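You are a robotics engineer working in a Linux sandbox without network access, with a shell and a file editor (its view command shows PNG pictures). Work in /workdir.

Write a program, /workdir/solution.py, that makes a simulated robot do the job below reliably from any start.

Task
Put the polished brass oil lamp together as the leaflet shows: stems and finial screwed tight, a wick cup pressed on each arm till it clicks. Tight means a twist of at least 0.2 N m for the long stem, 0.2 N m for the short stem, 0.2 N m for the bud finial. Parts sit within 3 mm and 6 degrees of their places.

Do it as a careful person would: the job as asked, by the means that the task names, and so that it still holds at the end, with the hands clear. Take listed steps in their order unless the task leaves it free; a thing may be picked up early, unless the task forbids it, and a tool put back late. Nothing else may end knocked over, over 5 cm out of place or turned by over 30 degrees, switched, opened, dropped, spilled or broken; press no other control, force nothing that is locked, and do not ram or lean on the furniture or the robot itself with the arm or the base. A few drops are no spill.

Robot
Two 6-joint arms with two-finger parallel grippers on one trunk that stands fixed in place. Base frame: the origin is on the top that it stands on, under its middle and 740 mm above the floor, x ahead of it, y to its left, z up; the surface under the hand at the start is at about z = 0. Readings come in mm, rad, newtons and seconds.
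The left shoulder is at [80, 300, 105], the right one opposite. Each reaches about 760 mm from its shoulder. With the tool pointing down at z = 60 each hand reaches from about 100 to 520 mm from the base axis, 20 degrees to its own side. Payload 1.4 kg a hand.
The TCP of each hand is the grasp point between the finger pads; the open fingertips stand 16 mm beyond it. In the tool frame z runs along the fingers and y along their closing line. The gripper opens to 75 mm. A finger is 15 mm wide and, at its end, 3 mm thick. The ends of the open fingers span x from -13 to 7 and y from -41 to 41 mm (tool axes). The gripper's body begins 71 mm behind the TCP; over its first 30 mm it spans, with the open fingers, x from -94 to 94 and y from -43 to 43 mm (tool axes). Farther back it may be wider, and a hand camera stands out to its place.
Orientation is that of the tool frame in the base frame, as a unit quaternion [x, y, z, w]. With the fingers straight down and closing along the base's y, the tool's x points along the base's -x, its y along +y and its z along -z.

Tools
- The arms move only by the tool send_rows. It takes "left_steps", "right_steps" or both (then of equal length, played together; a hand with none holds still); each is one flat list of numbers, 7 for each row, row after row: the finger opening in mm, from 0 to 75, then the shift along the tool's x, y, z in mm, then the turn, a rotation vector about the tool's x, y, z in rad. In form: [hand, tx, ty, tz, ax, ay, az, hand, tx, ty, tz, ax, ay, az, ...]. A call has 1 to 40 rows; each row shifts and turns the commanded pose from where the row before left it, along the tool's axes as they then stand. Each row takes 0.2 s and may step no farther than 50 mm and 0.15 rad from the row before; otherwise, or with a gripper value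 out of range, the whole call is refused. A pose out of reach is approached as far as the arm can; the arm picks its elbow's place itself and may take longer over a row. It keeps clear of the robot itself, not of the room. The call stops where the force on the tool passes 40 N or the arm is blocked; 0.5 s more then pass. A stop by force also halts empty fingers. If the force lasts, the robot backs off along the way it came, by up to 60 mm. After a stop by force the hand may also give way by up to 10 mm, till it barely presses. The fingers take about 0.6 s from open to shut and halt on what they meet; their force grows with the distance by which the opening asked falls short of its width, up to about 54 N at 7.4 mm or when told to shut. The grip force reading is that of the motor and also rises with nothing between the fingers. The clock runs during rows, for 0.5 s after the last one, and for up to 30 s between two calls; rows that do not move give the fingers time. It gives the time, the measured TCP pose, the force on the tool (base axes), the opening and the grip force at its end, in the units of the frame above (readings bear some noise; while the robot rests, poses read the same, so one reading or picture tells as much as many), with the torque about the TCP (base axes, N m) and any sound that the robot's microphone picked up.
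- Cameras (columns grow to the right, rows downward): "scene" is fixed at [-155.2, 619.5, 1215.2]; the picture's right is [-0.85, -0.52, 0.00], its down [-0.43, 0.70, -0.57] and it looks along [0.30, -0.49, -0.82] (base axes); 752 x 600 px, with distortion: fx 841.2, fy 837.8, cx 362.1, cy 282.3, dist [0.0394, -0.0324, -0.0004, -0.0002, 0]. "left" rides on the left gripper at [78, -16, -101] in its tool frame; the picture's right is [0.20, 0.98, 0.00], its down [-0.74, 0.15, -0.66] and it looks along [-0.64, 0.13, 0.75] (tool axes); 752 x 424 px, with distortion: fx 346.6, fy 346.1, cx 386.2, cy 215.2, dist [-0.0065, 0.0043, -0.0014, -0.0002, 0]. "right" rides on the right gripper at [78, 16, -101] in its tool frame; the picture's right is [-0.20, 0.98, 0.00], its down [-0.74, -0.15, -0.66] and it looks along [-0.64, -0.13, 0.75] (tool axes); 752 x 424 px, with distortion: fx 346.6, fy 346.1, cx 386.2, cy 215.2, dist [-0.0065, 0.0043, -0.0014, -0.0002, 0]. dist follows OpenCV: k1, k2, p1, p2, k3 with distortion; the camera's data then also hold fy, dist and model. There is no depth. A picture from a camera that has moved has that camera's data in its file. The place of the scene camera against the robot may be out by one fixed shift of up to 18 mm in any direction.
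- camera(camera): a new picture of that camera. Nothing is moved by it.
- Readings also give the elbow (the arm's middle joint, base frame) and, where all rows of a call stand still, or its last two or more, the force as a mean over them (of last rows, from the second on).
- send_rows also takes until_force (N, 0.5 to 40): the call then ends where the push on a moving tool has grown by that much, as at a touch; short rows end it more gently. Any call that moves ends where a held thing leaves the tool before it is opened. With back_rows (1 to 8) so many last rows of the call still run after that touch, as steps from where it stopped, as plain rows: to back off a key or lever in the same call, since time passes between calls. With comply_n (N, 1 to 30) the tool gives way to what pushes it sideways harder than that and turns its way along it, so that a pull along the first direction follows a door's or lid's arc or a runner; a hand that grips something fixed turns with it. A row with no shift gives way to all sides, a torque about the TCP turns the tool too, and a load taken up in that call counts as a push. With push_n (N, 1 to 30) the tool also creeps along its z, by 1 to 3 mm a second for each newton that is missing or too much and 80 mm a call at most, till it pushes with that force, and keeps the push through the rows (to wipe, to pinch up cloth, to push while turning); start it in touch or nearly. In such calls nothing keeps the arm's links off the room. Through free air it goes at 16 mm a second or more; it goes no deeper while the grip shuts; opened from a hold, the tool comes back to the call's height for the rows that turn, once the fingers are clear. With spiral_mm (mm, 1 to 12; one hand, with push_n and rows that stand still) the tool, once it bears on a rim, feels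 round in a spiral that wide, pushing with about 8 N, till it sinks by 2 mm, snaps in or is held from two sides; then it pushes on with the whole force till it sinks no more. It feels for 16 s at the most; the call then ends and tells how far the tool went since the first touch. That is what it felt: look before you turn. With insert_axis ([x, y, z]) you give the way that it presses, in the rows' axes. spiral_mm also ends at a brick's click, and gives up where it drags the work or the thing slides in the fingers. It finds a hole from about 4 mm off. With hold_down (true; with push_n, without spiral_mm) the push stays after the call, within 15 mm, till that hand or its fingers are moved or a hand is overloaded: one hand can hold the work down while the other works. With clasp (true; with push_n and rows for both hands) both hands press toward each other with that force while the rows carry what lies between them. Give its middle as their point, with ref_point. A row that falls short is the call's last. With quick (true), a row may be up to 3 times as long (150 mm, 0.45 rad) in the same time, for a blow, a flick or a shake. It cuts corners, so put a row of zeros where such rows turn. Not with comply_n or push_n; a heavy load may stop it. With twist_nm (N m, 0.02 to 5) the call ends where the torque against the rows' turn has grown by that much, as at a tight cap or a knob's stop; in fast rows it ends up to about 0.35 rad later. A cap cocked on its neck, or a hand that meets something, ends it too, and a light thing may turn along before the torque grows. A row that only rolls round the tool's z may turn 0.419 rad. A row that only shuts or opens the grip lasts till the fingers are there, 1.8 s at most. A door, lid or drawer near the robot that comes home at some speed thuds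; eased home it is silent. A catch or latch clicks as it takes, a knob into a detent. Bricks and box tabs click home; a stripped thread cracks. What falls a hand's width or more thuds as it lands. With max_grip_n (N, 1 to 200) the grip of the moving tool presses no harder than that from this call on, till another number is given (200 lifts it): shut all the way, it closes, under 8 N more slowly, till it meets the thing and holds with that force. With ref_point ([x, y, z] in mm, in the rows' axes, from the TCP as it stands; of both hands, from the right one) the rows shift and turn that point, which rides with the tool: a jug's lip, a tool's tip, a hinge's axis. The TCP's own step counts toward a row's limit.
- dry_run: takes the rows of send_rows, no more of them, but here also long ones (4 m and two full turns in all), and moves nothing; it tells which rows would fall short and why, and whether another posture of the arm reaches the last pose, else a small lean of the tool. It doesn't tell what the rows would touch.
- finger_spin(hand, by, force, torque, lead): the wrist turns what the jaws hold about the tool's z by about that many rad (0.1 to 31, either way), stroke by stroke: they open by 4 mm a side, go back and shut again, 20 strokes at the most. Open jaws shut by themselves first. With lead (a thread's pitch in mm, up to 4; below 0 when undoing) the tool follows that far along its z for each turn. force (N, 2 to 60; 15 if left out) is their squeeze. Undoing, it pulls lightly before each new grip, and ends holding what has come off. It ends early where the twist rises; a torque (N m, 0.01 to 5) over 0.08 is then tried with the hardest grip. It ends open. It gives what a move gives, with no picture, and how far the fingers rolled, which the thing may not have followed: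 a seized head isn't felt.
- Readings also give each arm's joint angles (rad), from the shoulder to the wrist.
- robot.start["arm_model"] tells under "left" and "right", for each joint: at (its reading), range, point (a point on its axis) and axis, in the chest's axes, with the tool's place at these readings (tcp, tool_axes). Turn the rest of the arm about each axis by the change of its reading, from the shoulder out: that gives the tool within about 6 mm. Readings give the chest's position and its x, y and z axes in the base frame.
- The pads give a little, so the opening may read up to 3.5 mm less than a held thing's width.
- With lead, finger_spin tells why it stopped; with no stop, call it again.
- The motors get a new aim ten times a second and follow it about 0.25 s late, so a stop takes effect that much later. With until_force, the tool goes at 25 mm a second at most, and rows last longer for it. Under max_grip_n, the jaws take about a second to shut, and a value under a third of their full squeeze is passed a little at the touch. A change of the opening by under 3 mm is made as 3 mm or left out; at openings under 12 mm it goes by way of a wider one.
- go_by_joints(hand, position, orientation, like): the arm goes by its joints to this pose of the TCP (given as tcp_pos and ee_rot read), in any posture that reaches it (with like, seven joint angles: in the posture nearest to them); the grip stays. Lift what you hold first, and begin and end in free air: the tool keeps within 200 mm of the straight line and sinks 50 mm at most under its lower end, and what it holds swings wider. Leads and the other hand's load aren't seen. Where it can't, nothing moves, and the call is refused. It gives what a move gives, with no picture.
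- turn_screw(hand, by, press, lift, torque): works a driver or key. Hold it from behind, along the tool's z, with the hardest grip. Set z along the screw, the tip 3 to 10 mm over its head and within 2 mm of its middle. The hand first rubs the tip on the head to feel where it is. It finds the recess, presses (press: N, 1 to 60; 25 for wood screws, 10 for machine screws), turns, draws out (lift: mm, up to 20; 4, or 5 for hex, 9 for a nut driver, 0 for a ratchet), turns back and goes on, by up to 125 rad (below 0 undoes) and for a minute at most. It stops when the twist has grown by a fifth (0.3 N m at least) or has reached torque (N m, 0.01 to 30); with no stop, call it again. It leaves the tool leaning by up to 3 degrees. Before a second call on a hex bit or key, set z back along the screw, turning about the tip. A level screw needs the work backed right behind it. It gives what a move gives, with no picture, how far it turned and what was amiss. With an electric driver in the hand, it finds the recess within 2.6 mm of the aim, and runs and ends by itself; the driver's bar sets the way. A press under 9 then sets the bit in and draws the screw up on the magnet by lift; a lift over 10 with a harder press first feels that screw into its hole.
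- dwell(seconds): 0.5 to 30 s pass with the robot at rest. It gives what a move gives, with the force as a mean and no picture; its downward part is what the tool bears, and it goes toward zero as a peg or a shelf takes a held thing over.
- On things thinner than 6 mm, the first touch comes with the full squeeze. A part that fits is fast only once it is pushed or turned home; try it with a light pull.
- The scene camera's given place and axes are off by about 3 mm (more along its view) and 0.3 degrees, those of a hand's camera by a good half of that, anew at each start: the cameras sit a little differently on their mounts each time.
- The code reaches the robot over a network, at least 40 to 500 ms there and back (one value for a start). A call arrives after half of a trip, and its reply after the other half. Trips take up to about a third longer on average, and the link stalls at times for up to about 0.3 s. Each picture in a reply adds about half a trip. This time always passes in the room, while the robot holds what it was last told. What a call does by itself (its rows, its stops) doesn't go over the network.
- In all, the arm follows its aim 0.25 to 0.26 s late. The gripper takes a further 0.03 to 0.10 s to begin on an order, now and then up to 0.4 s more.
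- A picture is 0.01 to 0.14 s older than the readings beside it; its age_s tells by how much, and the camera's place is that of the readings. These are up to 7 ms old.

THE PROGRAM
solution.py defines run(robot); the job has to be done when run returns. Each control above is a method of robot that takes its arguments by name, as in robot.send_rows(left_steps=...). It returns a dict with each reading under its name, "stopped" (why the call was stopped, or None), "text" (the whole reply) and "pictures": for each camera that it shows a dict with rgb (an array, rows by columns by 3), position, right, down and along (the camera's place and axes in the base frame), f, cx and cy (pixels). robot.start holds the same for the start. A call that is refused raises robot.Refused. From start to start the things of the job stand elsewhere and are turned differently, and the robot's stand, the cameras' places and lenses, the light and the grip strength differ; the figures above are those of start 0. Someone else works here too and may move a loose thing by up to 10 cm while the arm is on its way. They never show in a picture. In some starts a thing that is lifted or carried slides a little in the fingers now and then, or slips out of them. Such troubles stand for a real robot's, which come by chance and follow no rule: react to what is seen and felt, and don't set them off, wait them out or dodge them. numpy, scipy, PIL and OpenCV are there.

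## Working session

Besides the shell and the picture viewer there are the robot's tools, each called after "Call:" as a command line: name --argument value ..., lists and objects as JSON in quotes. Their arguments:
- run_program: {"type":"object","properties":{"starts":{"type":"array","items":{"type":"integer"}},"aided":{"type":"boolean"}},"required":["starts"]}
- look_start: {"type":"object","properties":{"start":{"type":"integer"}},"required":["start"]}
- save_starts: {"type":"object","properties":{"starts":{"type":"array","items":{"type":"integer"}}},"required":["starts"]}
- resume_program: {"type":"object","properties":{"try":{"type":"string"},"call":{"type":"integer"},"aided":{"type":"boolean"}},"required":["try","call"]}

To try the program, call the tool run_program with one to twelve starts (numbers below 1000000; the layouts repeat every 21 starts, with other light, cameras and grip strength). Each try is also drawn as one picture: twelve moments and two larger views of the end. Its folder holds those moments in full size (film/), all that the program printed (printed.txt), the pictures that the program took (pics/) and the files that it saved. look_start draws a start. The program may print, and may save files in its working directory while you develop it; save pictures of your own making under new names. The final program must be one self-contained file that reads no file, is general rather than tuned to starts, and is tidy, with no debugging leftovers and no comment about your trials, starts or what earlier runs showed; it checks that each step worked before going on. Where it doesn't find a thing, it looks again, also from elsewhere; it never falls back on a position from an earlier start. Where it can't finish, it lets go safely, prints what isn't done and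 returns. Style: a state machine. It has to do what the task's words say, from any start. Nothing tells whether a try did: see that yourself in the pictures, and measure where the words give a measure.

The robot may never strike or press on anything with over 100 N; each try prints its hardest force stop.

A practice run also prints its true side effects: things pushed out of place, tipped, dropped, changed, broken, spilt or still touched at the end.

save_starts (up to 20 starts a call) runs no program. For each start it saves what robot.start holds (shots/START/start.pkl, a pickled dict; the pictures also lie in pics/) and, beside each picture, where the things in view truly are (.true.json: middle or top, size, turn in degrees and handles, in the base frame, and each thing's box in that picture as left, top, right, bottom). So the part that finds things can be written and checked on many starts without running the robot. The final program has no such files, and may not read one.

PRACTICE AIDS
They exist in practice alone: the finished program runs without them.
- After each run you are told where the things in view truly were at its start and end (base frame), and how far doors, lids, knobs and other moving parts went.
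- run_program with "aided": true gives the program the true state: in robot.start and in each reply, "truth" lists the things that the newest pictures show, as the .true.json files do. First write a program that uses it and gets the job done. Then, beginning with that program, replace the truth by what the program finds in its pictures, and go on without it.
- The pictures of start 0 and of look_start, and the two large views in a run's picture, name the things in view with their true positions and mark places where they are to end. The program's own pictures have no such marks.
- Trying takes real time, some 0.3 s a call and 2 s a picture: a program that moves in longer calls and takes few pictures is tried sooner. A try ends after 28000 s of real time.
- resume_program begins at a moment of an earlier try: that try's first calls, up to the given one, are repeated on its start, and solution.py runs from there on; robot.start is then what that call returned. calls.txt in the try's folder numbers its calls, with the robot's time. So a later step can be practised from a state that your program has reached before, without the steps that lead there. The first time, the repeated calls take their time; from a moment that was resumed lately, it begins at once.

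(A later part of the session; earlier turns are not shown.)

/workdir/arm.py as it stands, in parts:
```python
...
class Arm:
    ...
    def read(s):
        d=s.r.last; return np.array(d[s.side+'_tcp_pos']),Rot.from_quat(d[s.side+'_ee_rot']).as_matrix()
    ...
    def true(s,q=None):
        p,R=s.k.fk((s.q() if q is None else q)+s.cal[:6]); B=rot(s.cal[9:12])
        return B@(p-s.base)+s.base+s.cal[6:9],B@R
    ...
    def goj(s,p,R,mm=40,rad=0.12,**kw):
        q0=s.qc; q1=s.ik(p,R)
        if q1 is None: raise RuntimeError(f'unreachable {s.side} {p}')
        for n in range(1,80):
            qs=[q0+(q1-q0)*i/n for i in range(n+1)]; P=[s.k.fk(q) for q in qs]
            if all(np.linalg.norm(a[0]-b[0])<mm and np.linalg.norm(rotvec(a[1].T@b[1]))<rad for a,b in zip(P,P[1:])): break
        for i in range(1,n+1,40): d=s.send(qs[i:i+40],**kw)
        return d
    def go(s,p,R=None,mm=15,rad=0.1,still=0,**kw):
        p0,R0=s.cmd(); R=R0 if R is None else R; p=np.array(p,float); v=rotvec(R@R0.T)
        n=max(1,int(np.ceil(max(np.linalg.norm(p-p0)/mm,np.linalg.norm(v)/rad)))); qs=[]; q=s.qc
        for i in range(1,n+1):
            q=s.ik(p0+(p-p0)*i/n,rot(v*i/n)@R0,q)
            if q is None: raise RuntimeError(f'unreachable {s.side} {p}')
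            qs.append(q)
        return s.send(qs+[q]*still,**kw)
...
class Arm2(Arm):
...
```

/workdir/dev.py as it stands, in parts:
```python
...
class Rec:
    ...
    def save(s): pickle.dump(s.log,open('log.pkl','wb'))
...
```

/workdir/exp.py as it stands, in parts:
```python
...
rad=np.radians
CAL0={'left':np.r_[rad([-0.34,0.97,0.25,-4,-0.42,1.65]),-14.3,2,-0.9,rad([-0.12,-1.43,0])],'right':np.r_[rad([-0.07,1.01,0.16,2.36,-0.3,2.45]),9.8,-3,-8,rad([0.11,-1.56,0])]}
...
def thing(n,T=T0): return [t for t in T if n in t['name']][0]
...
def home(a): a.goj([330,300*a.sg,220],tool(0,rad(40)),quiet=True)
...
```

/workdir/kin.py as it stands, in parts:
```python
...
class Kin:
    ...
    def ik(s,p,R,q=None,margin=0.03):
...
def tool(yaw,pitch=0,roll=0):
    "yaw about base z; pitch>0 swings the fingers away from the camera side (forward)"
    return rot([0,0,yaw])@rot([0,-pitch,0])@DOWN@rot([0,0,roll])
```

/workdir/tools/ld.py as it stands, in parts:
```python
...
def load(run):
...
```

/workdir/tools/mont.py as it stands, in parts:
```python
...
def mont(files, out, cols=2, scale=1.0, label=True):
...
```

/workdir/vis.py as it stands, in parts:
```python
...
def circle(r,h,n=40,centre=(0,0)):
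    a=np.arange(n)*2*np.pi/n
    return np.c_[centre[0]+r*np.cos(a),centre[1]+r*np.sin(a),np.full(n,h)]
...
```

```bash
cd /workdir && cat tools/ld.py tools/cal2.py tools/cal3.py tools/mont.py tools/mock.py solution.py; ls shots/0 shots/0/pics; cat shots/0/pics/000_scene.true.json | head -c 2500
```

```text
import pickle,glob,cv2,json,numpy as np,sys
sys.path.insert(0,'/workdir')
from kin import *
np.set_printoptions(precision=2,suppress=True,linewidth=170)
def load(run):
    run=glob.glob(f'/workdir/runs/{run:03d}_*')[0] if isinstance(run,int) else run
    L=pickle.load(open(run+'/log.pkl','rb'))
    fs=sorted((f for f in glob.glob(run+'/pics/*.png') if '/000_' not in f),key=lambda f:int(f.split('/')[-1].split('_')[0]))
    n0=sum(n=='camera' for n,_,_ in L); fs=fs[len(fs)-n0:]
    out=[]; last=L[0][2]; k=0
    for i,(n,kw,d) in enumerate(L):
        if 'left_tcp_pos' in d: last=d
        if n=='camera':
            c=kw['camera']; p=dict(d['pictures'][c]); p['file']=fs[k]; k+=1; p['cam']=c; p['read']=last; p['truth']=d.get('truth'); p['call']=i
            p['rgb']=cv2.imread(p['file'])[:,:,::-1].copy(); out.append(p)
    return L,out
def proj(p,X):
    X=np.atleast_2d(X)-p['position']; z=X@p['along']
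    return np.c_[X@p['right']/z*p['f']+p['cx'],X@p['down']/z*p['fy']+p['cy']],z
import sys; sys.path.insert(0,'tools')
from cal1 import *
def fingers(P,c):
    S=np.array([p['rgb'] for p in P if p['cam']==c][::2]).astype(np.float32)
    fm=((S[...,0]<1.5*S[...,1]+5)&(S.max(-1)<100)).mean(0)>0.85
    return cv2.dilate(cv2.morphologyEx(fm.astype(np.uint8),cv2.MORPH_CLOSE,np.ones((9,9))),np.ones((9,9)))
def skew(X):
    Z=np.zeros(len(X)); return np.stack([np.c_[Z,-X[:,2],X[:,1]],np.c_[X[:,2],Z,-X[:,0]],np.c_[-X[:,1],X[:,0],Z]],1)
def meas(q,B,reach):
    out=[]
    for j,(k,R,t) in enumerate(B):
        Rc,tc=q.R.T@R,q.R.T@(t-q.o)
        if tc[2]<20 or np.linalg.norm(tc)>520: continue
        X,n=q.outline(SHAPE[k],Rc,tc,3)
        if len(X)<5: continue
        Xc=X@Rc.T+tc; u=q.pix(Xc); d,_=q.edges(u,n,reach)
        vis=sample(q.fm,u[None])[0]==0
        ok=np.isfinite(d)&vis; ok&=sample(q.fm,(u+np.nan_to_num(d)[:,None]*n)[None])[0]==0
        g=np.c_[n*q.f/Xc[:,2:],-(n*q.f*Xc[:,:2]).sum(1)/Xc[:,2]**2]@q.R.T   # d(px along n)/d(world point)
        out.append((j,(X@R.T+t)[ok],g[ok],d[ok],vis.sum(),X[ok]))
    return out
def fitcam(q,B,reaches,prior=(10,0.05)):
    for reach in reaches:
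        M=meas(q,B,reach)
        if not M: return 0,None
        W,g,d=[np.concatenate([m[i] for m in M]) for i in (1,2,3)]
        J=-np.c_[g,np.cross(W-q.o,g)]; x=np.zeros(6)
        for it in range(4):
            w=1/(1+((d-J@x)/max(.5,reach/(3+2*it)))**2)
            H=J.T@(J*w[:,None])+np.diag([1/prior[0]**2]*3+[1/prior[1]**2]*3)*reach**2*(4 if reach>5 else .05)
            x=np.linalg.solve(H,J.T@(w*d))
        q.o=q.o+x[:3]; q.R=rot(x[3:])@q.R
    return (np.abs(d-J@x)<1.2).sum()/max(1,sum(m[4] for m in M)),np.linalg.inv(H)*4
def solve(run,PO={}):
    L,P=load(run)
    T=[t for t in L[0][2]['truth'] if t['name']!='leaflet']
    for t in T:
        t['dir']=t['yaw']
        if 'ring' in t['name'] or 'star' in t['name']: t['yaw']+=18
    B=[list(truthpose(t)) for t in T]; B0=[b[2].copy() for b in B]
    P=[p for p in P if p['cam']!='scene']; FM={c:fingers(P,c) for c in set(p['cam'] for p in P)}
    Q=[]; rng=np.random.default_rng(0)
    for p in P:
        q=Pic(p); q.fm=FM[p['cam']]; q.p=p; q.o0,q.R0=q.o,q.R; best=(-1,)
        prev=[r for r in Q if r.p['cam']==p['cam'] and r.score>0.6]
        inits=[PO.get(p['file'],(q.o,q.R))]+[(q.o0+q.R0@r.R0.T@(r.o-r.o0),q.R0@r.R0.T@r.R) for r in prev[-2:]]
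        for k in range(14):
            q.o,q.R=inits[k] if k<len(inits) else (inits[0][0]+rng.normal(0,4,3),rot(rng.normal(0,.03,3))@inits[0][1])
            sc,C=fitcam(q,B,(25,18,12,8,5,3,3))
            if sc>best[0]: best=(sc,q.o,q.R,C)
            if best[0]>0.65: break
        q.score,q.o,q.R,q.C=best; Q.append(q)
    for it in range(6):
        H=np.zeros((len(B),3,3)); b=np.zeros((len(B),3))
        for q in Q:
            if q.score<0.5: continue
            for j,W,g,d,_,_ in meas(q,B,4):
                J=np.c_[g[:,:2],np.cross(W-B[j][2],g)[:,2]]; w=1/(1+d*d)/10
                H[j]+=J.T@(J*w[:,None]); b[j]+=J.T@(w*d)
        for j in range(len(B)):
            pw=1 if B[j][0] in('ring','star','long','short','finial') else 10
            x=np.linalg.solve(H[j]+np.diag([pw,pw,100]),b[j]+pw*np.r_[(B0[j]-B[j][2])[:2],0]*(pw>1))
            B[j][2]=B[j][2]+[x[0],x[1],0]; B[j][1]=rot([0,0,x[2]])@B[j][1]
        for q in Q: q.score,q.C=fitcam(q,B,(4,3))
    for b,b0 in zip(B,B0): print(b[0],b[2]-b0,end='; ')
    print()
    pickle.dump((B,[dict(file=q.p['file'],cam=q.p['cam'],read=q.p['read'],call=q.p['call'],o=q.o,R=q.R,o0=q.o0,R0=q.R0,C=q.C,score=q.score) for q in Q]),open(f'my/true{run}.pkl','wb'))
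    return Q
def table(run):
    B,Q=pickle.load(open(f'my/true{run}.pkl','rb'))
    for q in Q:
        if q['C'] is None: continue
        s=q['cam']; tp=np.array(q['read'][s+'_tcp_pos']); tR=Rot.from_quat(q['read'][s+'_ee_rot']).as_matrix()
        D=q['R']@q['R0'].T; tt=q['o']+D@(tp-q['o0']); j=np.array(q['read'][s+'_joint angles'])[J6]
        A=rot([0,0,j[0]*(-1 if s=='left' else 1)])
        print(s[0],f"{q['score']:.2f} sd{np.sqrt(np.trace(q['C'][:3,:3])):4.1f}",j,'dp',(A.T@(tt-tp)).round(1),'dr',np.degrees(A.T@rotvec(D)).round(1))
if __name__=='__main__':
    run=int(sys.argv[1]); solve(run,pickle.load(open('my/poses6.pkl','rb'))); table(run)
import sys; sys.path.insert(0,'tools')
from ld import *
from scipy.optimize import least_squares
S0=pickle.load(open('shots/0/start.pkl','rb')); K={s:Kin(S0,s) for s in ('left','right')}
def grav(k,q):
    p,R,P,A=k.chain(q)
    M=[(1,1.2,(P[1]+P[2])/2),(2,1.0,(P[2]+P[3])/2),(3,0.45,(P[3]+P[4])/2),(4,0.4,P[5]),(5,0.8,p+R@[-35,0,-90])]
    return np.array([sum(np.cross(c-P[i],[0,0,-9.81*m])@A[i] for j,m,c in M if j>=i) for i in range(6)])/1000
def design(k,q,o):
    p,R,P,A=k.chain(q); J=np.r_[np.cross(A,o-P).T,A.T]; I=np.eye(3); Z=0*I
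    G={'off':(J,0.05),'base':(np.r_[I,Z],20),'baserot':(np.r_[np.cross(I,o-P[0]).T,I][:,:2],0.02),'mount':(np.r_[R,Z],2),'mountrot':(np.r_[Z,R],0.004),
       'sag':(J*grav(k,q),0.02),'scale':(J*(q-k.at),0.03),'toolrot':(np.r_[np.cross(R.T,o-p).T,R],.05),'tool':(np.r_[R,Z],15)}
    return G
def fit(Q,s,names,verbose=False):
    A=[];b=[];raw=[]
    for q in Q:
        G=design(K[s],np.array(q['read'][s+'_joint angles'])[J6],q['o0'])
        a=np.hstack([G[n][0]*G[n][1] for n in names]); y=np.r_[q['o']-q['o0'],rotvec(q['R']@q['R0'].T)]
        W=np.linalg.inv(np.linalg.cholesky(q['C']+np.diag([.4**2]*3+[.002**2]*3)))
        A.append(W@a); b.append(W@y); raw.append((a,y))
    A=np.vstack(A); b=np.concatenate(b); w=np.ones(len(b))
    for it in range(8):
        x=np.linalg.solve(A.T@(A*w[:,None])+np.eye(A.shape[1]),A.T@(w*b)); r=(A@x-b).reshape(-1,6); w=np.repeat(1/(1+(r**2).mean(1)/4),6)
    E=np.array([y-a@x for a,y in raw])
    print(s,names,'chi %.2f'%np.median(np.sqrt((r**2).mean(1))),'med',np.median(np.abs(E[:,:3]),0),np.degrees(np.median(np.abs(E[:,3:]),0)))
    i=0;o=''
    for n in names:
        m=G[n][0].shape[1]; v=x[i:i+m]*G[n][1]; i+=m; o+=f" {n}{v if G[n][1]>=1 else np.degrees(v)}"
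    if verbose: print('    ',o)
    return E
if __name__=='__main__':
  for run in sys.argv[1:]:
    B,Q=pickle.load(open(f'my/true{run}.pkl','rb'))
    for s in K:
        q=[x for x in Q if x['cam']==s and x['score']>0.33]
        fit(q,s,['off','mount','mountrot'])
        fit(q,s,['off','base','mount','mountrot'],1)
        fit(q,s,['off','base','sag','mount','mountrot'],1)
        fit(q,s,['off','base','scale','mount','mountrot'],1)
        fit(q,s,['off','base','sag','scale','baserot','tool','toolrot'],1)
import sys, cv2, numpy as np
def mont(files, out, cols=2, scale=1.0, label=True):
    ims=[cv2.imread(f) if isinstance(f,str) else f for f in files]
    ims=[cv2.resize(i,None,fx=scale,fy=scale,interpolation=cv2.INTER_AREA if scale<1 else cv2.INTER_CUBIC) for i in ims]
    h=max(i.shape[0] for i in ims); w=max(i.shape[1] for i in ims)
    rows=(len(ims)+cols-1)//cols
    M=np.zeros((rows*h,cols*w,3),np.uint8)
    for k,i in enumerate(ims):
        r,c=divmod(k,cols)
        M[r*h:r*h+i.shape[0],c*w:c*w+i.shape[1]]=i
        if label and isinstance(files[k],str): cv2.putText(M,files[k][-28:],(c*w+4,r*h+14),0,0.45,(0,255,0),1)
    cv2.imwrite(out,M)
if __name__=='__main__':
    mont(sys.argv[4:],sys.argv[1],int(sys.argv[2]),float(sys.argv[3]))
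"kinematic mock: python tools/mock.py RUN INDEX(log index)"
import sys,runpy; sys.path.insert(0,'/workdir'); sys.path.insert(0,'/workdir/tools')
import glob,pickle,os,copy
from kin import *
S0=pickle.load(open('/workdir/shots/0/start.pkl','rb'))
class M:
    Refused=Exception
    def __init__(s,st):
        s.start=st; s.d=copy.deepcopy(st); s.k={c:Kin(S0,c) for c in('left','right')}; s.d['text']=''
    def send_rows(s,**kw):
        for c in s.k:
            if c+'_steps' in kw:
                p=np.array(s.d[c+'_tcp_pos']); R=Rot.from_quat(s.d[c+'_ee_rot']).as_matrix(); q=np.array(s.d[c+'_joint angles'])
                rows=np.reshape(kw[c+'_steps'],(-1,7)); assert len(rows)<=40
                for r in rows:
                    assert np.linalg.norm(r[1:4])<=50 and np.linalg.norm(r[4:])<=.15,r
                    p=p+R@r[1:4]; R=R@rot(r[4:]); q[J6],e=s.k[c].ik(p,R,q[J6],0)
                s.d[c+'_tcp_pos']=p; s.d[c+'_ee_rot']=Rot.from_matrix(R).as_quat(); s.d[c+'_joint angles']=q
        return dict(s.d)
    def __getattr__(s,n): return lambda **kw: dict(s.d)
L=pickle.load(open(glob.glob(f'/workdir/runs/{int(sys.argv[1]):03d}_*')[0]+'/log.pkl','rb'))
i=int(sys.argv[2])
while 'left_tcp_pos' not in L[i][2]: i-=1
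os.chdir('/tmp'); import io,contextlib
with contextlib.redirect_stdout(io.StringIO()): runpy.run_path('/workdir/solution.py')['run'](M(L[i][2]))
print('mock ok')
import sys,os
sys.path.insert(0,'/workdir')
from exp import *
def run(robot):
    r=Rec(robot)
    try:
        A={s:Arm2(r,s) for s in CAL0}
        rng=np.random.default_rng(1)
        for a in A.values():
            p,R=a.cmd(); az=np.arctan2(p[1]-300*a.sg,p[0]-60)
            a.goj([60+300*np.cos(az),300*a.sg+300*np.sin(az),200],tool(az,rad(25)))
        for az in (75,20):
            for a in A.values(): a.goj([60+200*np.cos(rad(az)),a.sg*(300+200*np.sin(rad(az))),260],tool(rad(az)*a.sg,rad(45)))
            r.camera(camera='scene')
        for a in A.values():
            n=0
            while n<16:
                p=np.array([rng.uniform(170,400),a.sg*rng.uniform(130,420),rng.uniform(150,230)])
                t=np.array([rng.uniform(250,450),a.sg*rng.uniform(-150,250),0]); d=t-p
                R=tool(np.arctan2(d[1],d[0]),rad(rng.uniform(-15,40)),rng.normal(0,.25))
                q=a.ik(p,R)
                if q is None or np.hypot(*(a.k.chain(q)[2][5][:2]))<200 or np.hypot(*(p+R@[90,0,-110])[:2])<180: continue
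                if min(a.k.fk(a.qc+(q-a.qc)*s)[0][2] for s in np.linspace(0,1,9))<140: continue
                n+=1; a.goj(p,R); print('    qerr',1000*(a.q()-a.qc)); r.camera(camera=a.side)
            a.goj([320,130*a.sg,200],tool(rad(-35*a.sg),rad(35))); q0=a.qc.copy()
            for k in (1,2,3,4,6,5,4,3,2,0,1,2,3):
                a.send([q0+k*np.array([.004,.004,.004,.008,.008,.008])],quiet=True); print('  step',k,1000*(a.q()-q0),1000*(a.q()-a.qc))
            a.goj([60+200*np.cos(rad(20)),a.sg*(300+200*np.sin(rad(20))),260],tool(rad(20)*a.sg,rad(45)))
    finally:
        r.save()
shots/0:
pics
start.pkl

shots/0/pics:
000_left.json
000_left.png
000_left.true.json
000_right.json
000_right.png
000_right.true.json
000_scene.json
000_scene.png
000_scene.true.json
{"time_s": 0.0, "things": [{"name": "lamp foot", "centre": [322.0, 39.0, 46.0], "size": [150.0, 150.0, 91.0], "yaw": -5.0, "tilt": 0, "foot_top_z": [0.0, 91.0], "box": [257, 287, 344, 365]}, {"name": "wide drip dish", "centre": [280.0, 282.0, 10.0], "size": [116.0, 116.0, 20.0], "yaw": -4.0, "tilt": 0, "foot_top_z": [0.0, 20.0], "box": [192, 418, 270, 489]}, {"name": "large bead", "centre": [391.0, 246.0, 14.0], "size": [41.0, 39.0, 28.0], "yaw": 72.0, "tilt": 0, "foot_top_z": [0.0, 28.0], "box": [174, 385, 201, 410]}, {"name": "five-armed ring", "centre": [468.0, -250.0, 12.0], "size": [148.0, 142.0, 24.0], "yaw": -15.0, "tilt": 0, "foot_top_z": [0.0, 24.0], "box": [276, 151, 354, 212]}, {"name": "small bead", "centre": [521.0, 40.0, 10.0], "size": [30.0, 29.0, 20.0], "yaw": 86.0, "tilt": 0, "foot_top_z": [0.0, 20.0], "box": [193, 264, 211, 281]}, {"name": "small star dish", "centre": [494.0, 138.0, 11.0], "size": [80.0, 80.0, 22.0], "yaw": 105.0, "tilt": 0, "foot_top_z": [0.0, 22.0], "box": [179, 298, 194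, 304]}, {"name": "long stem", "centre": [86.0, 106.0, 14.0], "size": [30.0, 30.0, 103.0], "yaw": -46.0, "tilt": 92, "foot_top_z": [-2.0, 30.0], "box": [391, 390, 419, 455]}, {"name": "short stem", "centre": [291.0, -87.0, 13.0], "size": [28.0, 28.0, 69.0], "yaw": -163.0, "tilt": 92, "foot_top_z": [-2.0, 28.0], "box": [332, 265, 374, 285]}, {"name": "bud finial", "centre": [456.0, -431.0, 13.0], "size": [28.0, 28.0, 54.0], "yaw": -61.0, "tilt": 93, "foot_top_z": [-2.0, 29.0], "box": [367, 118, 382, 135]}, {"name": "wick cup", "centre": [321.0, -250.0, 11.0], "size": [37.0, 37.0, 22.0], "yaw": 125.0, "tilt": 0, "foot_top_z": [0.0, 22.0], "box": [377, 196, 398, 217]}, {"name": "wick cup", "centre": [146.0, -51.0, 11.0], "size": [37.0, 37.0, 22.0], "yaw": 23.0, "tilt": 0, "foot_top_z": [0.0, 22.0], "box": [406, 317, 429, 340]}, {"name": "wick cup", "centre": [225.0, -223.0, 11.0], "size": [37.0, 37.0, 22.0], "yaw": -63.0, "tilt": 0, "foot_top_z": [0.0, 22.0], "box": [415, 227, 437, 249]}, {"name": "wick cup", "centre": [366.0, -472.0, 11.0], "size": [37.0, 37.0, 22.0], "yaw": 112.0, "tilt": 0, "foot_top_z": [0.0, 22.0], "box": [415, 115, 434, 134]}, {"name": "wick cup", "centre": [299.0, -389.0, 11.0], "size": [37.0, 37.0, 22.0], "yaw": 164.0, "tilt": 0, "foot_top_z": [0.0, 22.0], "box": [424, 154, 444, 173]}, {"name": "leaflet", "centre": [689.0, -51.0, 133.0], "size": [420.0, 193.0, 265.0], "yaw": -88.0, "tilt": 0, "foot_top_z": [0.0, 265.0], "box": [9, 1
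```

View /workdir/start0/pics/000_scene.png

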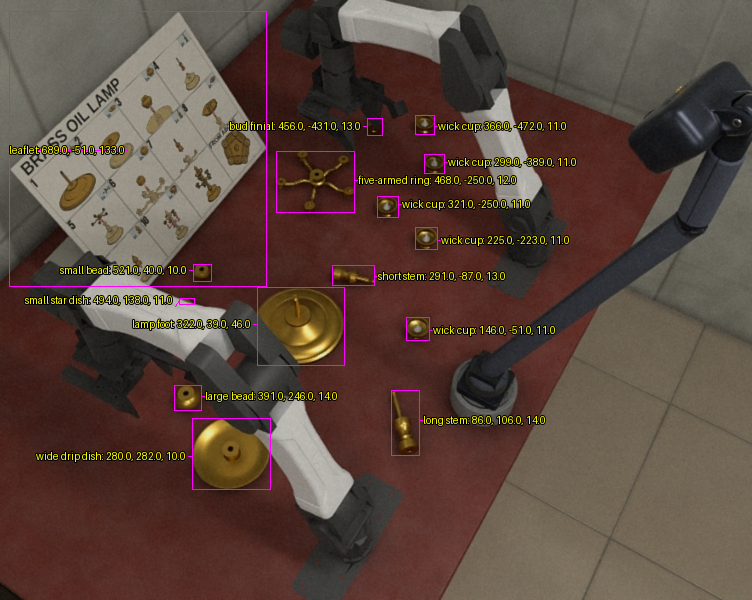

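```bash
cd /workdir && cat > tools/layouts.py <<'E'
import json,glob,pickle,numpy as np,cv2,sys
sys.path.insert(0,'/workdir'); sys.path.insert(0,'/workdir/tools')
from mont import mont
def things(n):
    T=[]
    for m in (n%21,n%21+21):
      for f in glob.glob(f'/workdir/shots/{m}/pics/*.true.json'):
        if m!=n: continue
        for t in json.load(open(f))['things']:
            if not any(u['name']==t['name'] and np.hypot(*(np.array(u['centre'])-t['centre'])[:2])<20 for u in T): T.append(t)
    return T
if __name__=='__main__':
    ims=[]
    for n in range(21):
        im=np.full((300,440,3),255,np.uint8); s=0.28
        P=lambda p:(int(220-p[1]*s),int(250-p[0]*s))
        S=pickle.load(open(f'/workdir/shots/{n}/start.pkl','rb'))
        for sg,side in((1,'left'),(-1,'right')):
            cv2.circle(im,P((60,300*sg)),int(50*s),(150,150,150),-1); cv2.circle(im,P((60,300*sg)),int(500*s),(220,220,220),1); cv2.line(im,P((60,300*sg)),P(S[side+'_tcp_pos']),(180,180,180),2)
        cv2.circle(im,P((0,0)),int(48*s),(150,150,150),-1)
        T=things(n)
        for t in T:
            c=np.array(t['centre'][:2]); a=np.radians(t['yaw']); d=np.array([np.cos(a),np.sin(a)]); e=np.array([-d[1],d[0]])
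            if 'leaflet' in t['name']:
                cv2.polylines(im,[np.array([P(c+d*i*210+e*j*96) for i,j in((1,1),(1,-1),(-1,-1),(-1,1))])],True,(0,150,0))
            elif t['tilt']>45: cv2.arrowedLine(im,P(c-d*t['size'][2]/2),P(c+d*t['size'][2]/2),(0,0,255),2,tipLength=.3)
            else:
                cv2.circle(im,P(c),int(t['size'][0]/2*s),(200,100,0) if 'cup' in t['name'] else (0,0,0),2 if 'foot' in t['name'] else 1)
                if t['size'][0]>70: cv2.putText(im,t['name'].split()[-2][:2],(P(c)[0]-8,P(c)[1]+4),0,.35,(0,0,0))
        cv2.putText(im,f"{n} n={len(T)} cam{np.round(S['pictures']['scene']['position'])}",(2,12),0,.4,(0,0,0)); cv2.rectangle(im,(0,0),(439,299),(0,0,0)); ims.append(im)
    mont(ims,'/workdir/my/layouts.png',4)
E
python tools/layouts.py; ls runs/021_start1/pics | head -8; python tools/mont.py my/m1.jpg 3 0.8 $(for s in 4 8 20; do ls runs/021_start$s/pics/*scene.png | tail -2 | head -1; done) $(for s in 4 8 20; do ls runs/021_start$s/pics/*scene.png | tail -1; done)
```

```text
000_left.json
000_left.png
000_right.json
000_right.png
000_scene.json
000_scene.png
006_scene.json
006_scene.png
```

View /workdir/my/layouts.png

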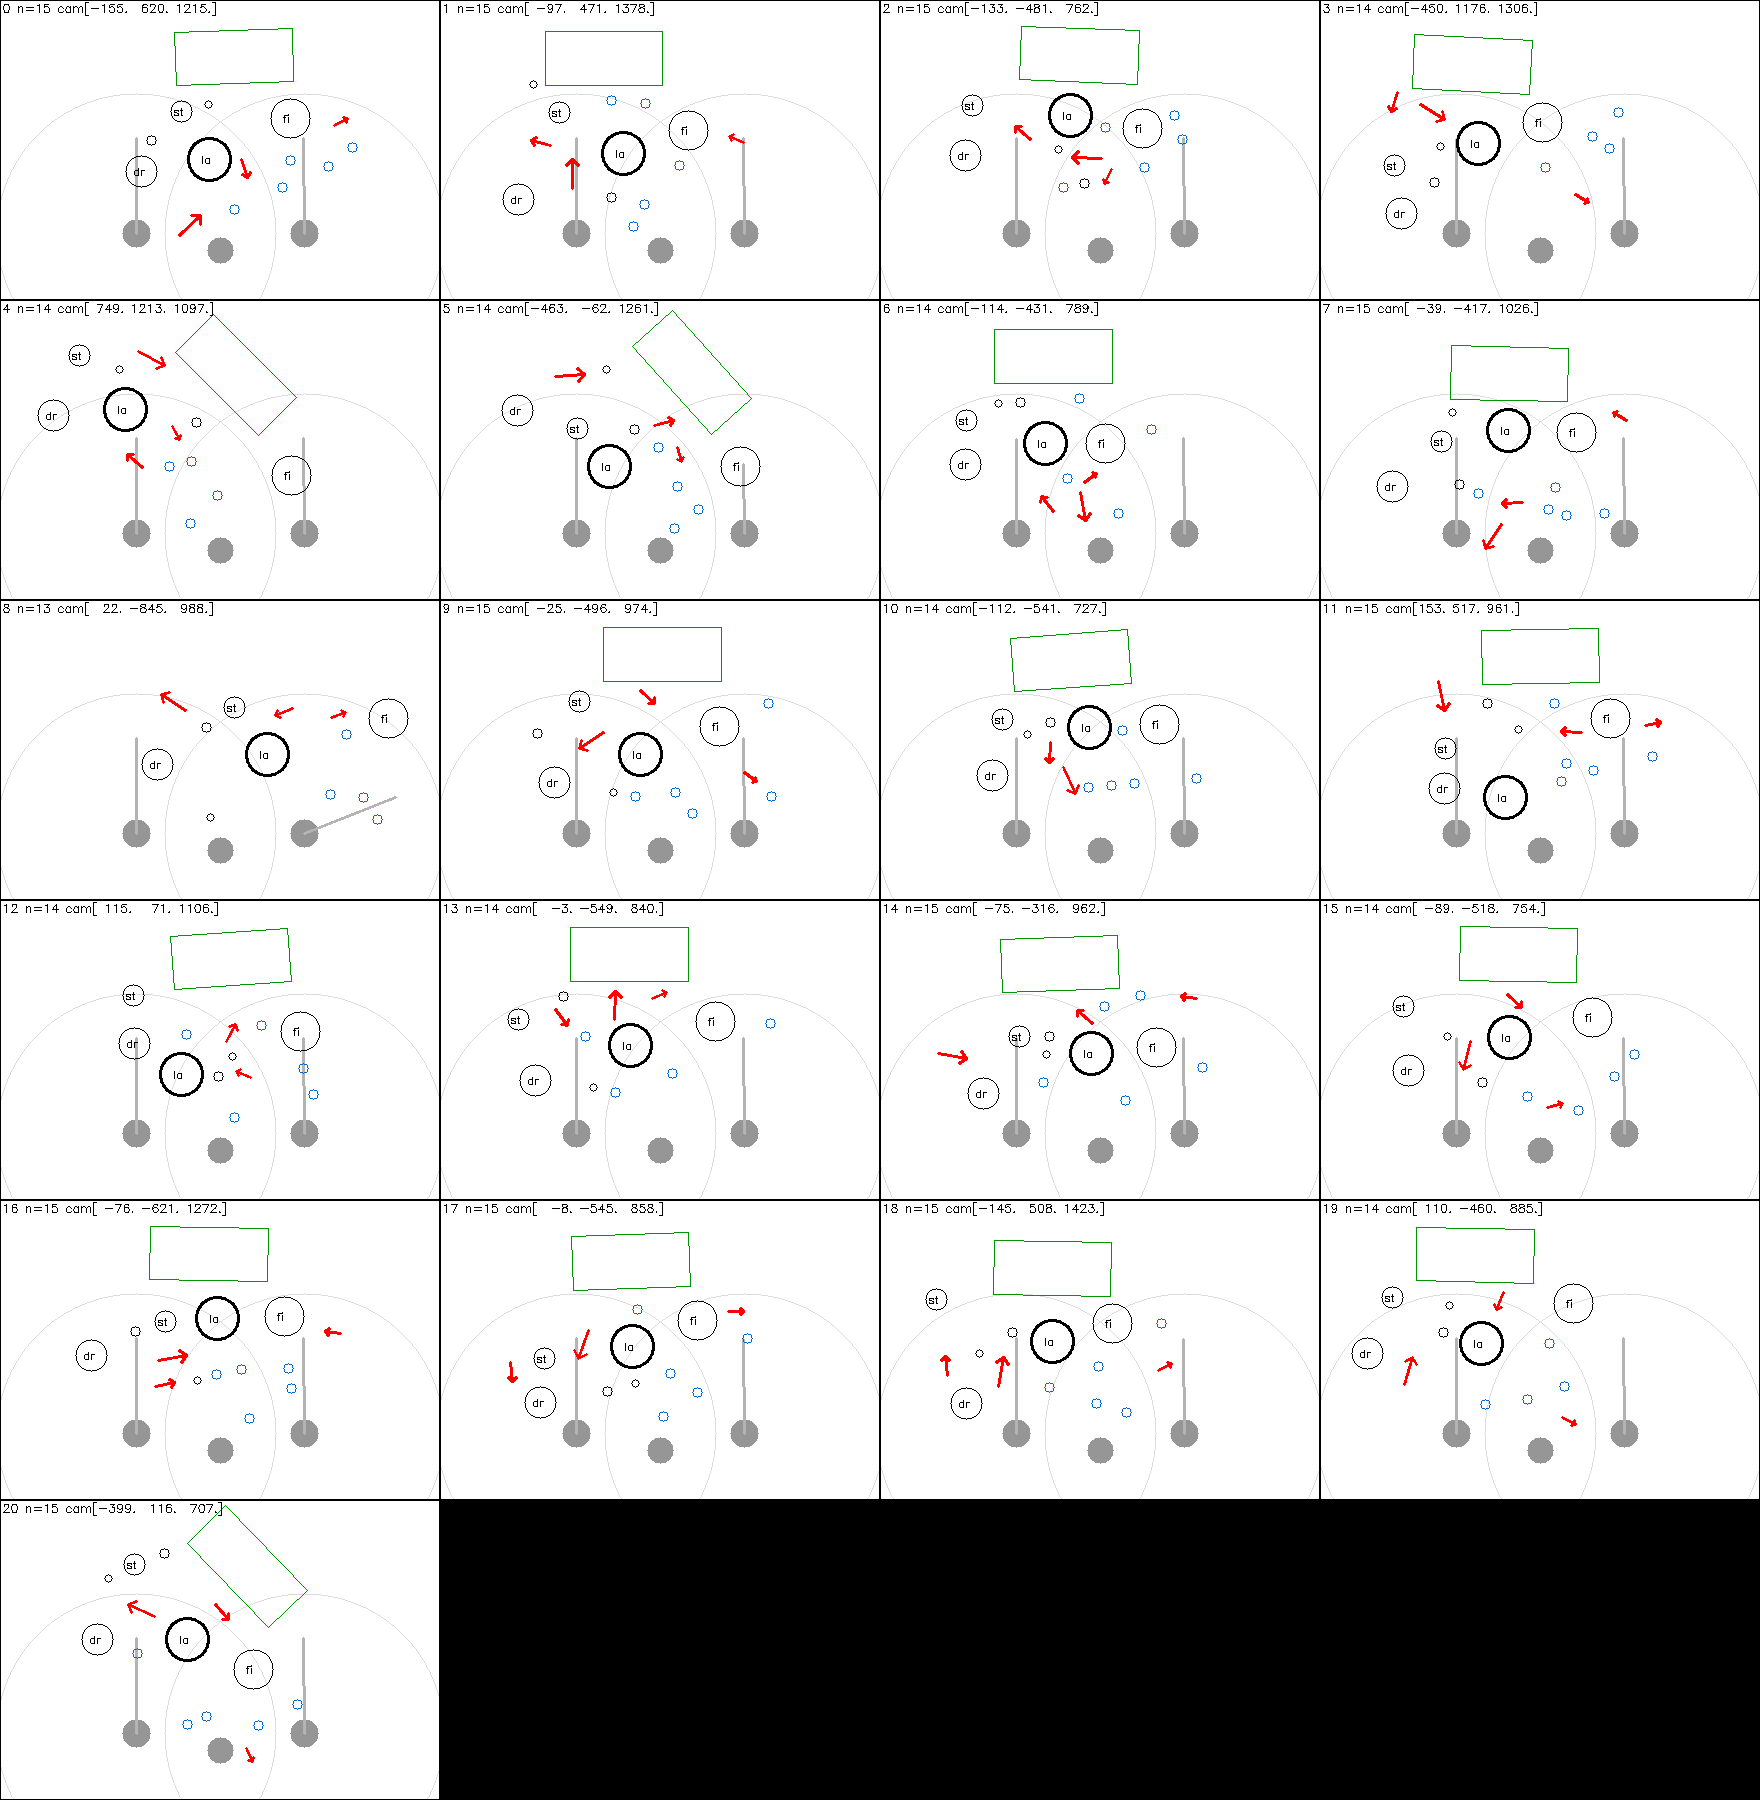

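View /workdir/my/m1.jpg

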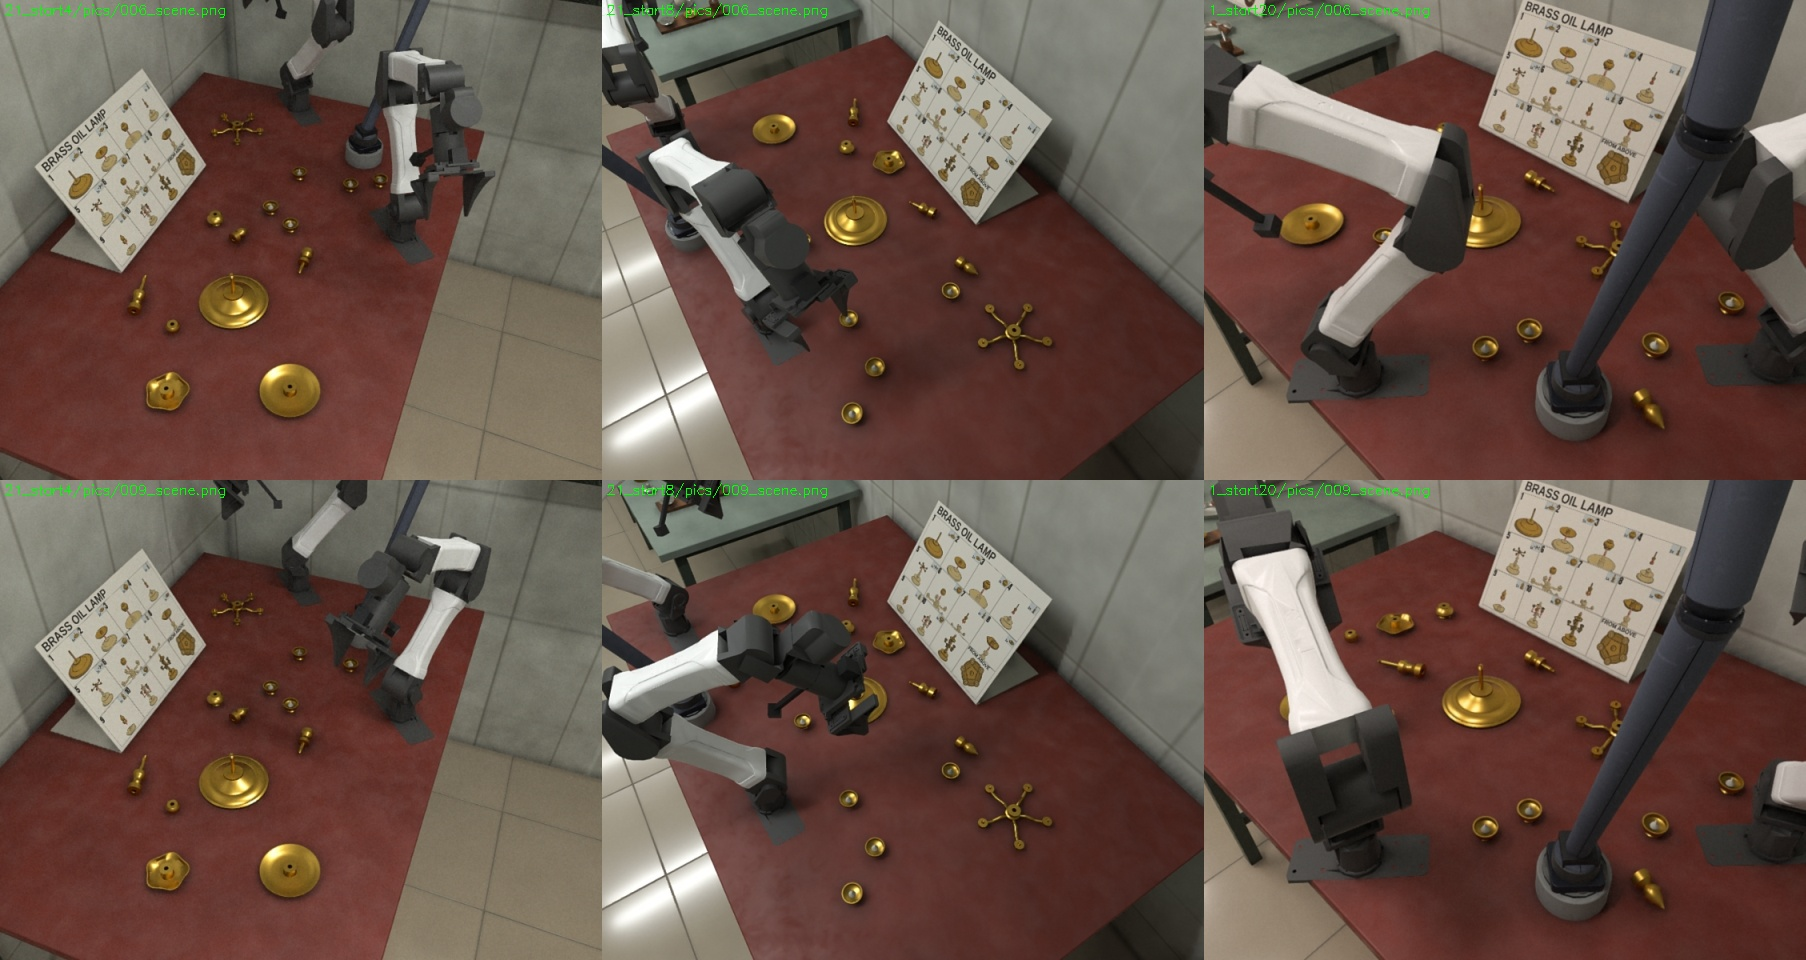

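```bash
cd /workdir && python tools/mont.py my/m1.jpg 3 0.75 $(for s in 1 2 4 8 11 20; do ls runs/021_start$s/pics/*left.png | sed -n 4p;ls runs/021_start$s/pics/*right.png | sed -n 6p; done); ls runs/007*/pics/*.png runs/016*/pics/*.png runs/018*/pics/*.png runs/013*/pics/*.png runs/019*/pics/*.png | tr '\n' ' '
```

```text
runs/007_start0/pics/000_left.png runs/007_start0/pics/000_right.png runs/007_start0/pics/000_scene.png runs/007_start0/pics/003_left.png runs/007_start0/pics/006_left.png runs/007_start0/pics/008_left.png runs/007_start0/pics/010_left.png runs/007_start0/pics/017_right.png runs/007_start0/pics/022_right.png runs/007_start0/pics/023_left.png runs/007_start0/pics/037_left.png runs/007_start0/pics/040_left.png runs/007_start0/pics/042_left.png runs/007_start0/pics/045_left.png runs/007_start0/pics/051_right.png runs/007_start0/pics/056_right.png runs/007_start0/pics/057_left.png runs/007_start0/pics/071_left.png runs/007_start0/pics/074_left.png runs/007_start0/pics/076_left.png runs/007_start0/pics/079_left.png runs/007_start0/pics/085_right.png runs/007_start0/pics/090_right.png runs/007_start0/pics/091_left.png runs/007_start0/pics/105_left.png runs/007_start0/pics/107_left.png runs/007_start0/pics/110_left.png runs/007_start0/pics/112_left.png runs/007_start0/pics/118_right.png runs/007_start0/pics/123_right.png runs/007_start0/pics/124_left.png runs/007_start0/pics/137_left.png runs/007_start0/pics/139_left.png runs/007_start0/pics/141_left.png runs/007_start0/pics/143_left.png runs/007_start0/pics/149_right.png runs/007_start0/pics/154_right.png runs/007_start0/pics/155_left.png runs/007_start0/pics/168_left.png runs/007_start0/pics/170_left.png runs/007_start0/pics/172_left.png runs/007_start0/pics/175_left.png runs/007_start0/pics/180_right.png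 runs/007_start0/pics/185_right.png runs/007_start0/pics/186_left.png runs/007_start0/pics/199_right.png runs/007_start0/pics/201_right.png runs/007_start0/pics/203_right.png runs/007_start0/pics/205_right.png runs/007_start0/pics/211_left.png runs/007_start0/pics/215_left.png runs/007_start0/pics/216_right.png runs/007_start0/pics/228_right.png runs/007_start0/pics/230_right.png runs/007_start0/pics/232_right.png runs/007_start0/pics/235_right.png runs/007_start0/pics/240_left.png runs/007_start0/pics/244_left.png runs/007_start0/pics/245_right.png runs/007_start0/pics/257_right.png runs/007_start0/pics/260_right.png runs/007_start0/pics/262_right.png runs/007_start0/pics/264_right.png runs/007_start0/pics/269_left.png runs/007_start0/pics/274_left.png runs/007_start0/pics/275_right.png runs/013_start0/pics/070_left.png runs/013_start0/pics/087_left.png runs/013_start0/pics/088_right.png runs/013_start0/pics/096_left.png runs/013_start0/pics/097_right.png runs/013_start0/pics/103_left.png runs/013_start0/pics/104_right.png runs/016_start0/pics/202_left.png runs/016_start0/pics/203_right.png runs/016_start0/pics/209_left.png runs/016_start0/pics/220_left.png runs/016_start0/pics/232_left.png runs/016_start0/pics/233_right.png runs/016_start0/pics/241_right.png runs/018_start0/pics/256_right.png runs/018_start0/pics/269_left.png runs/018_start0/pics/270_right.png runs/018_start0/pics/277_left.png runs/018_start0/pics/278_right.png runs/018_start0/pics/280_left.png runs/018_start0/pics/281_right.png runs/018_start0/pics/285_left.png runs/018_start0/pics/286_right.png runs/019_start0/pics/286_left.png runs/019_start0/pics/287_right.png runs/019_start0/pics/294_left.png runs/019_start0/pics/295_right.png runs/019_start0/pics/302_left.png runs/019_start0/pics/303_right.png 
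```

View /workdir/my/m1.jpg

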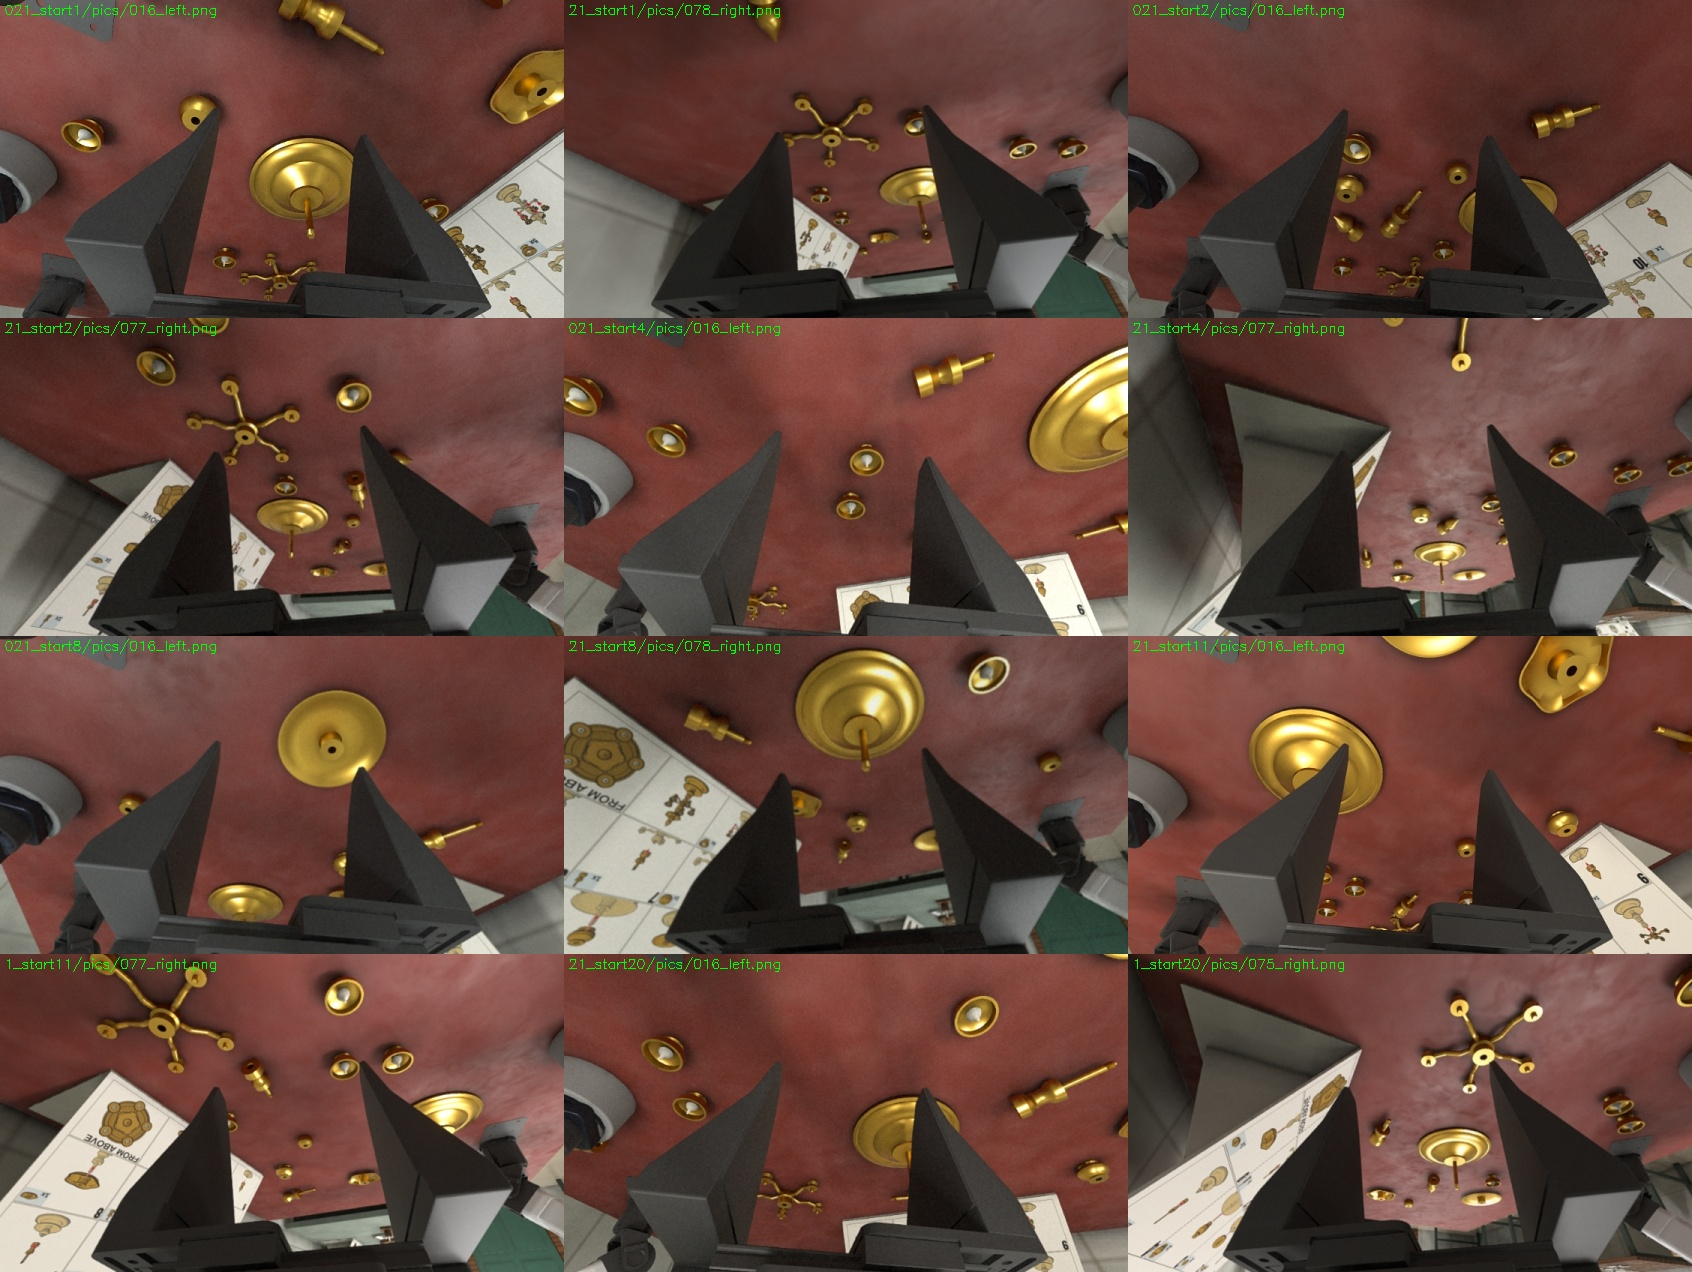

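```bash
cd /workdir && cat > solution.py <<'E'
import sys,os
sys.path.insert(0,'/workdir')
from exp import *
def run(robot):
    r=Rec(robot)
    try:
        A={s:Arm2(r,s,CAL0[s]) for s in CAL0}
        def shot(a,c,yaw,back,z,pitch):
            p=np.r_[np.array(c[:2])-back*np.array([np.cos(rad(yaw)),np.sin(rad(yaw))]),z]; R=tool(rad(yaw),rad(pitch))
            a.goj(np.r_[p[:2],150],tool(rad(yaw),rad(max(20,pitch))),quiet=True); a.go(p,R,quiet=True); r.camera(camera=a.side); a.go(np.r_[p[:2],150],tool(rad(yaw),rad(max(20,pitch))),quiet=True)
        l,g=A['left'],A['right']; C=lambda n:thing(n)['centre']
        home(l); home(g)
        shot(l,C('large'),20,-20,28,42)
        shot(l,C('star'),-20,62,28,42)
        shot(l,C('star'),-20,-20,50,5)
        shot(l,C('drip'),-90,80,28,42)
        home(l)
        shot(l,C('foot'),-80,95,30,40)
        shot(l,C('long'),-125,-35,55,0)
        home(l)
        shot(g,C('small bead'),70,-25,28,42)
        shot(g,C('short'),107,-35,55,0)
        shot(g,[299,-389],0,-25,28,42)
        shot(g,[299,-389],0,-25,50,35)
        shot(g,C('finial'),29,-35,55,0)
        shot(g,C('ring'),25,95,28,42)
        shot(g,C('ring'),-40,95,28,42)
        shot(g,C('ring'),0,30,50,35)
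        shot(g,C('ring'),0,0,80,0)
        home(g)
    finally:
        r.save()
E
python tools/mock.py 6 0
```

```text
Traceback (most recent call last):
  File "/workdir/tools/mock.py", line 25, in <module>
    with contextlib.redirect_stdout(io.StringIO()): runpy.run_path('/workdir/solution.py')['run'](M(L[i][2]))
                                                    ~~~~~~~~~~~~~~~~~~~~~~~~~~~~~~~~~~~~~~~~~~~~~^^^^^^^^^^^^
  File "/workdir/solution.py", line 15, in run
    shot(l,C('star'),-20,-20,50,5)
    ~~~~^^^^^^^^^^^^^^^^^^^^^^^^^^
  File "/workdir/solution.py", line 10, in shot
    a.goj(np.r_[p[:2],150],tool(rad(yaw),rad(max(20,pitch))),quiet=True); a.go(p,R,quiet=True); r.camera(camera=a.side); a.go(np.r_[p[:2],150],tool(rad(yaw),rad(max(20,pitch))),quiet=True)
    ~~~~~^^^^^^^^^^^^^^^^^^^^^^^^^^^^^^^^^^^^^^^^^^^^^^^^^^^^^^^^^^^^^^^
  File "/workdir/arm.py", line 43, in goj
    if q1 is None: raise RuntimeError(f'unreachable {s.side} {p}')
                   ^^^^^^^^^^^^^^^^^^^^^^^^^^^^^^^^^^^^^^^^^^^^^^^
RuntimeError: unreachable left [512.79 131.16 150.  ]
```

```bash
cd /workdir && sed -i 's/max(20,pitch)/max(35,pitch)/g' solution.py && python - <<'E'
import re
s=open('/workdir/solution.py').read()
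s=s.replace("            a.goj(np.r_[p[:2],150]","            if a.ik(p,R) is None or a.ik(np.r_[p[:2],150],tool(rad(yaw),rad(max(35,pitch)))) is None: print('skip',c,yaw,file=sys.stderr); return\n            a.goj(np.r_[p[:2],150]").replace("a.go(","a.goj(").replace("p[:2],150","p[:2],125")
open('/workdir/solution.py','w').write(s)
E
python tools/mock.py 6 0
```

```text
mock okskip [494.0, 138.0, 11.0] -20
skip [280.0, 282.0, 10.0] -90
skip [521.0, 40.0, 10.0] 70
```

```bash
cd /workdir && sed -i "s/-20,-20,50,5)/-20,-10,55,18)/; s/shot(l,C('drip'),-90,80,28,42)/shot(l,C('drip'),-60,75,30,35)/; s/C('small bead'),70,-25,28,42/C('small bead'),36,-22,28,42/" solution.py && python tools/mock.py 6 0
```

```text
mock ok
```

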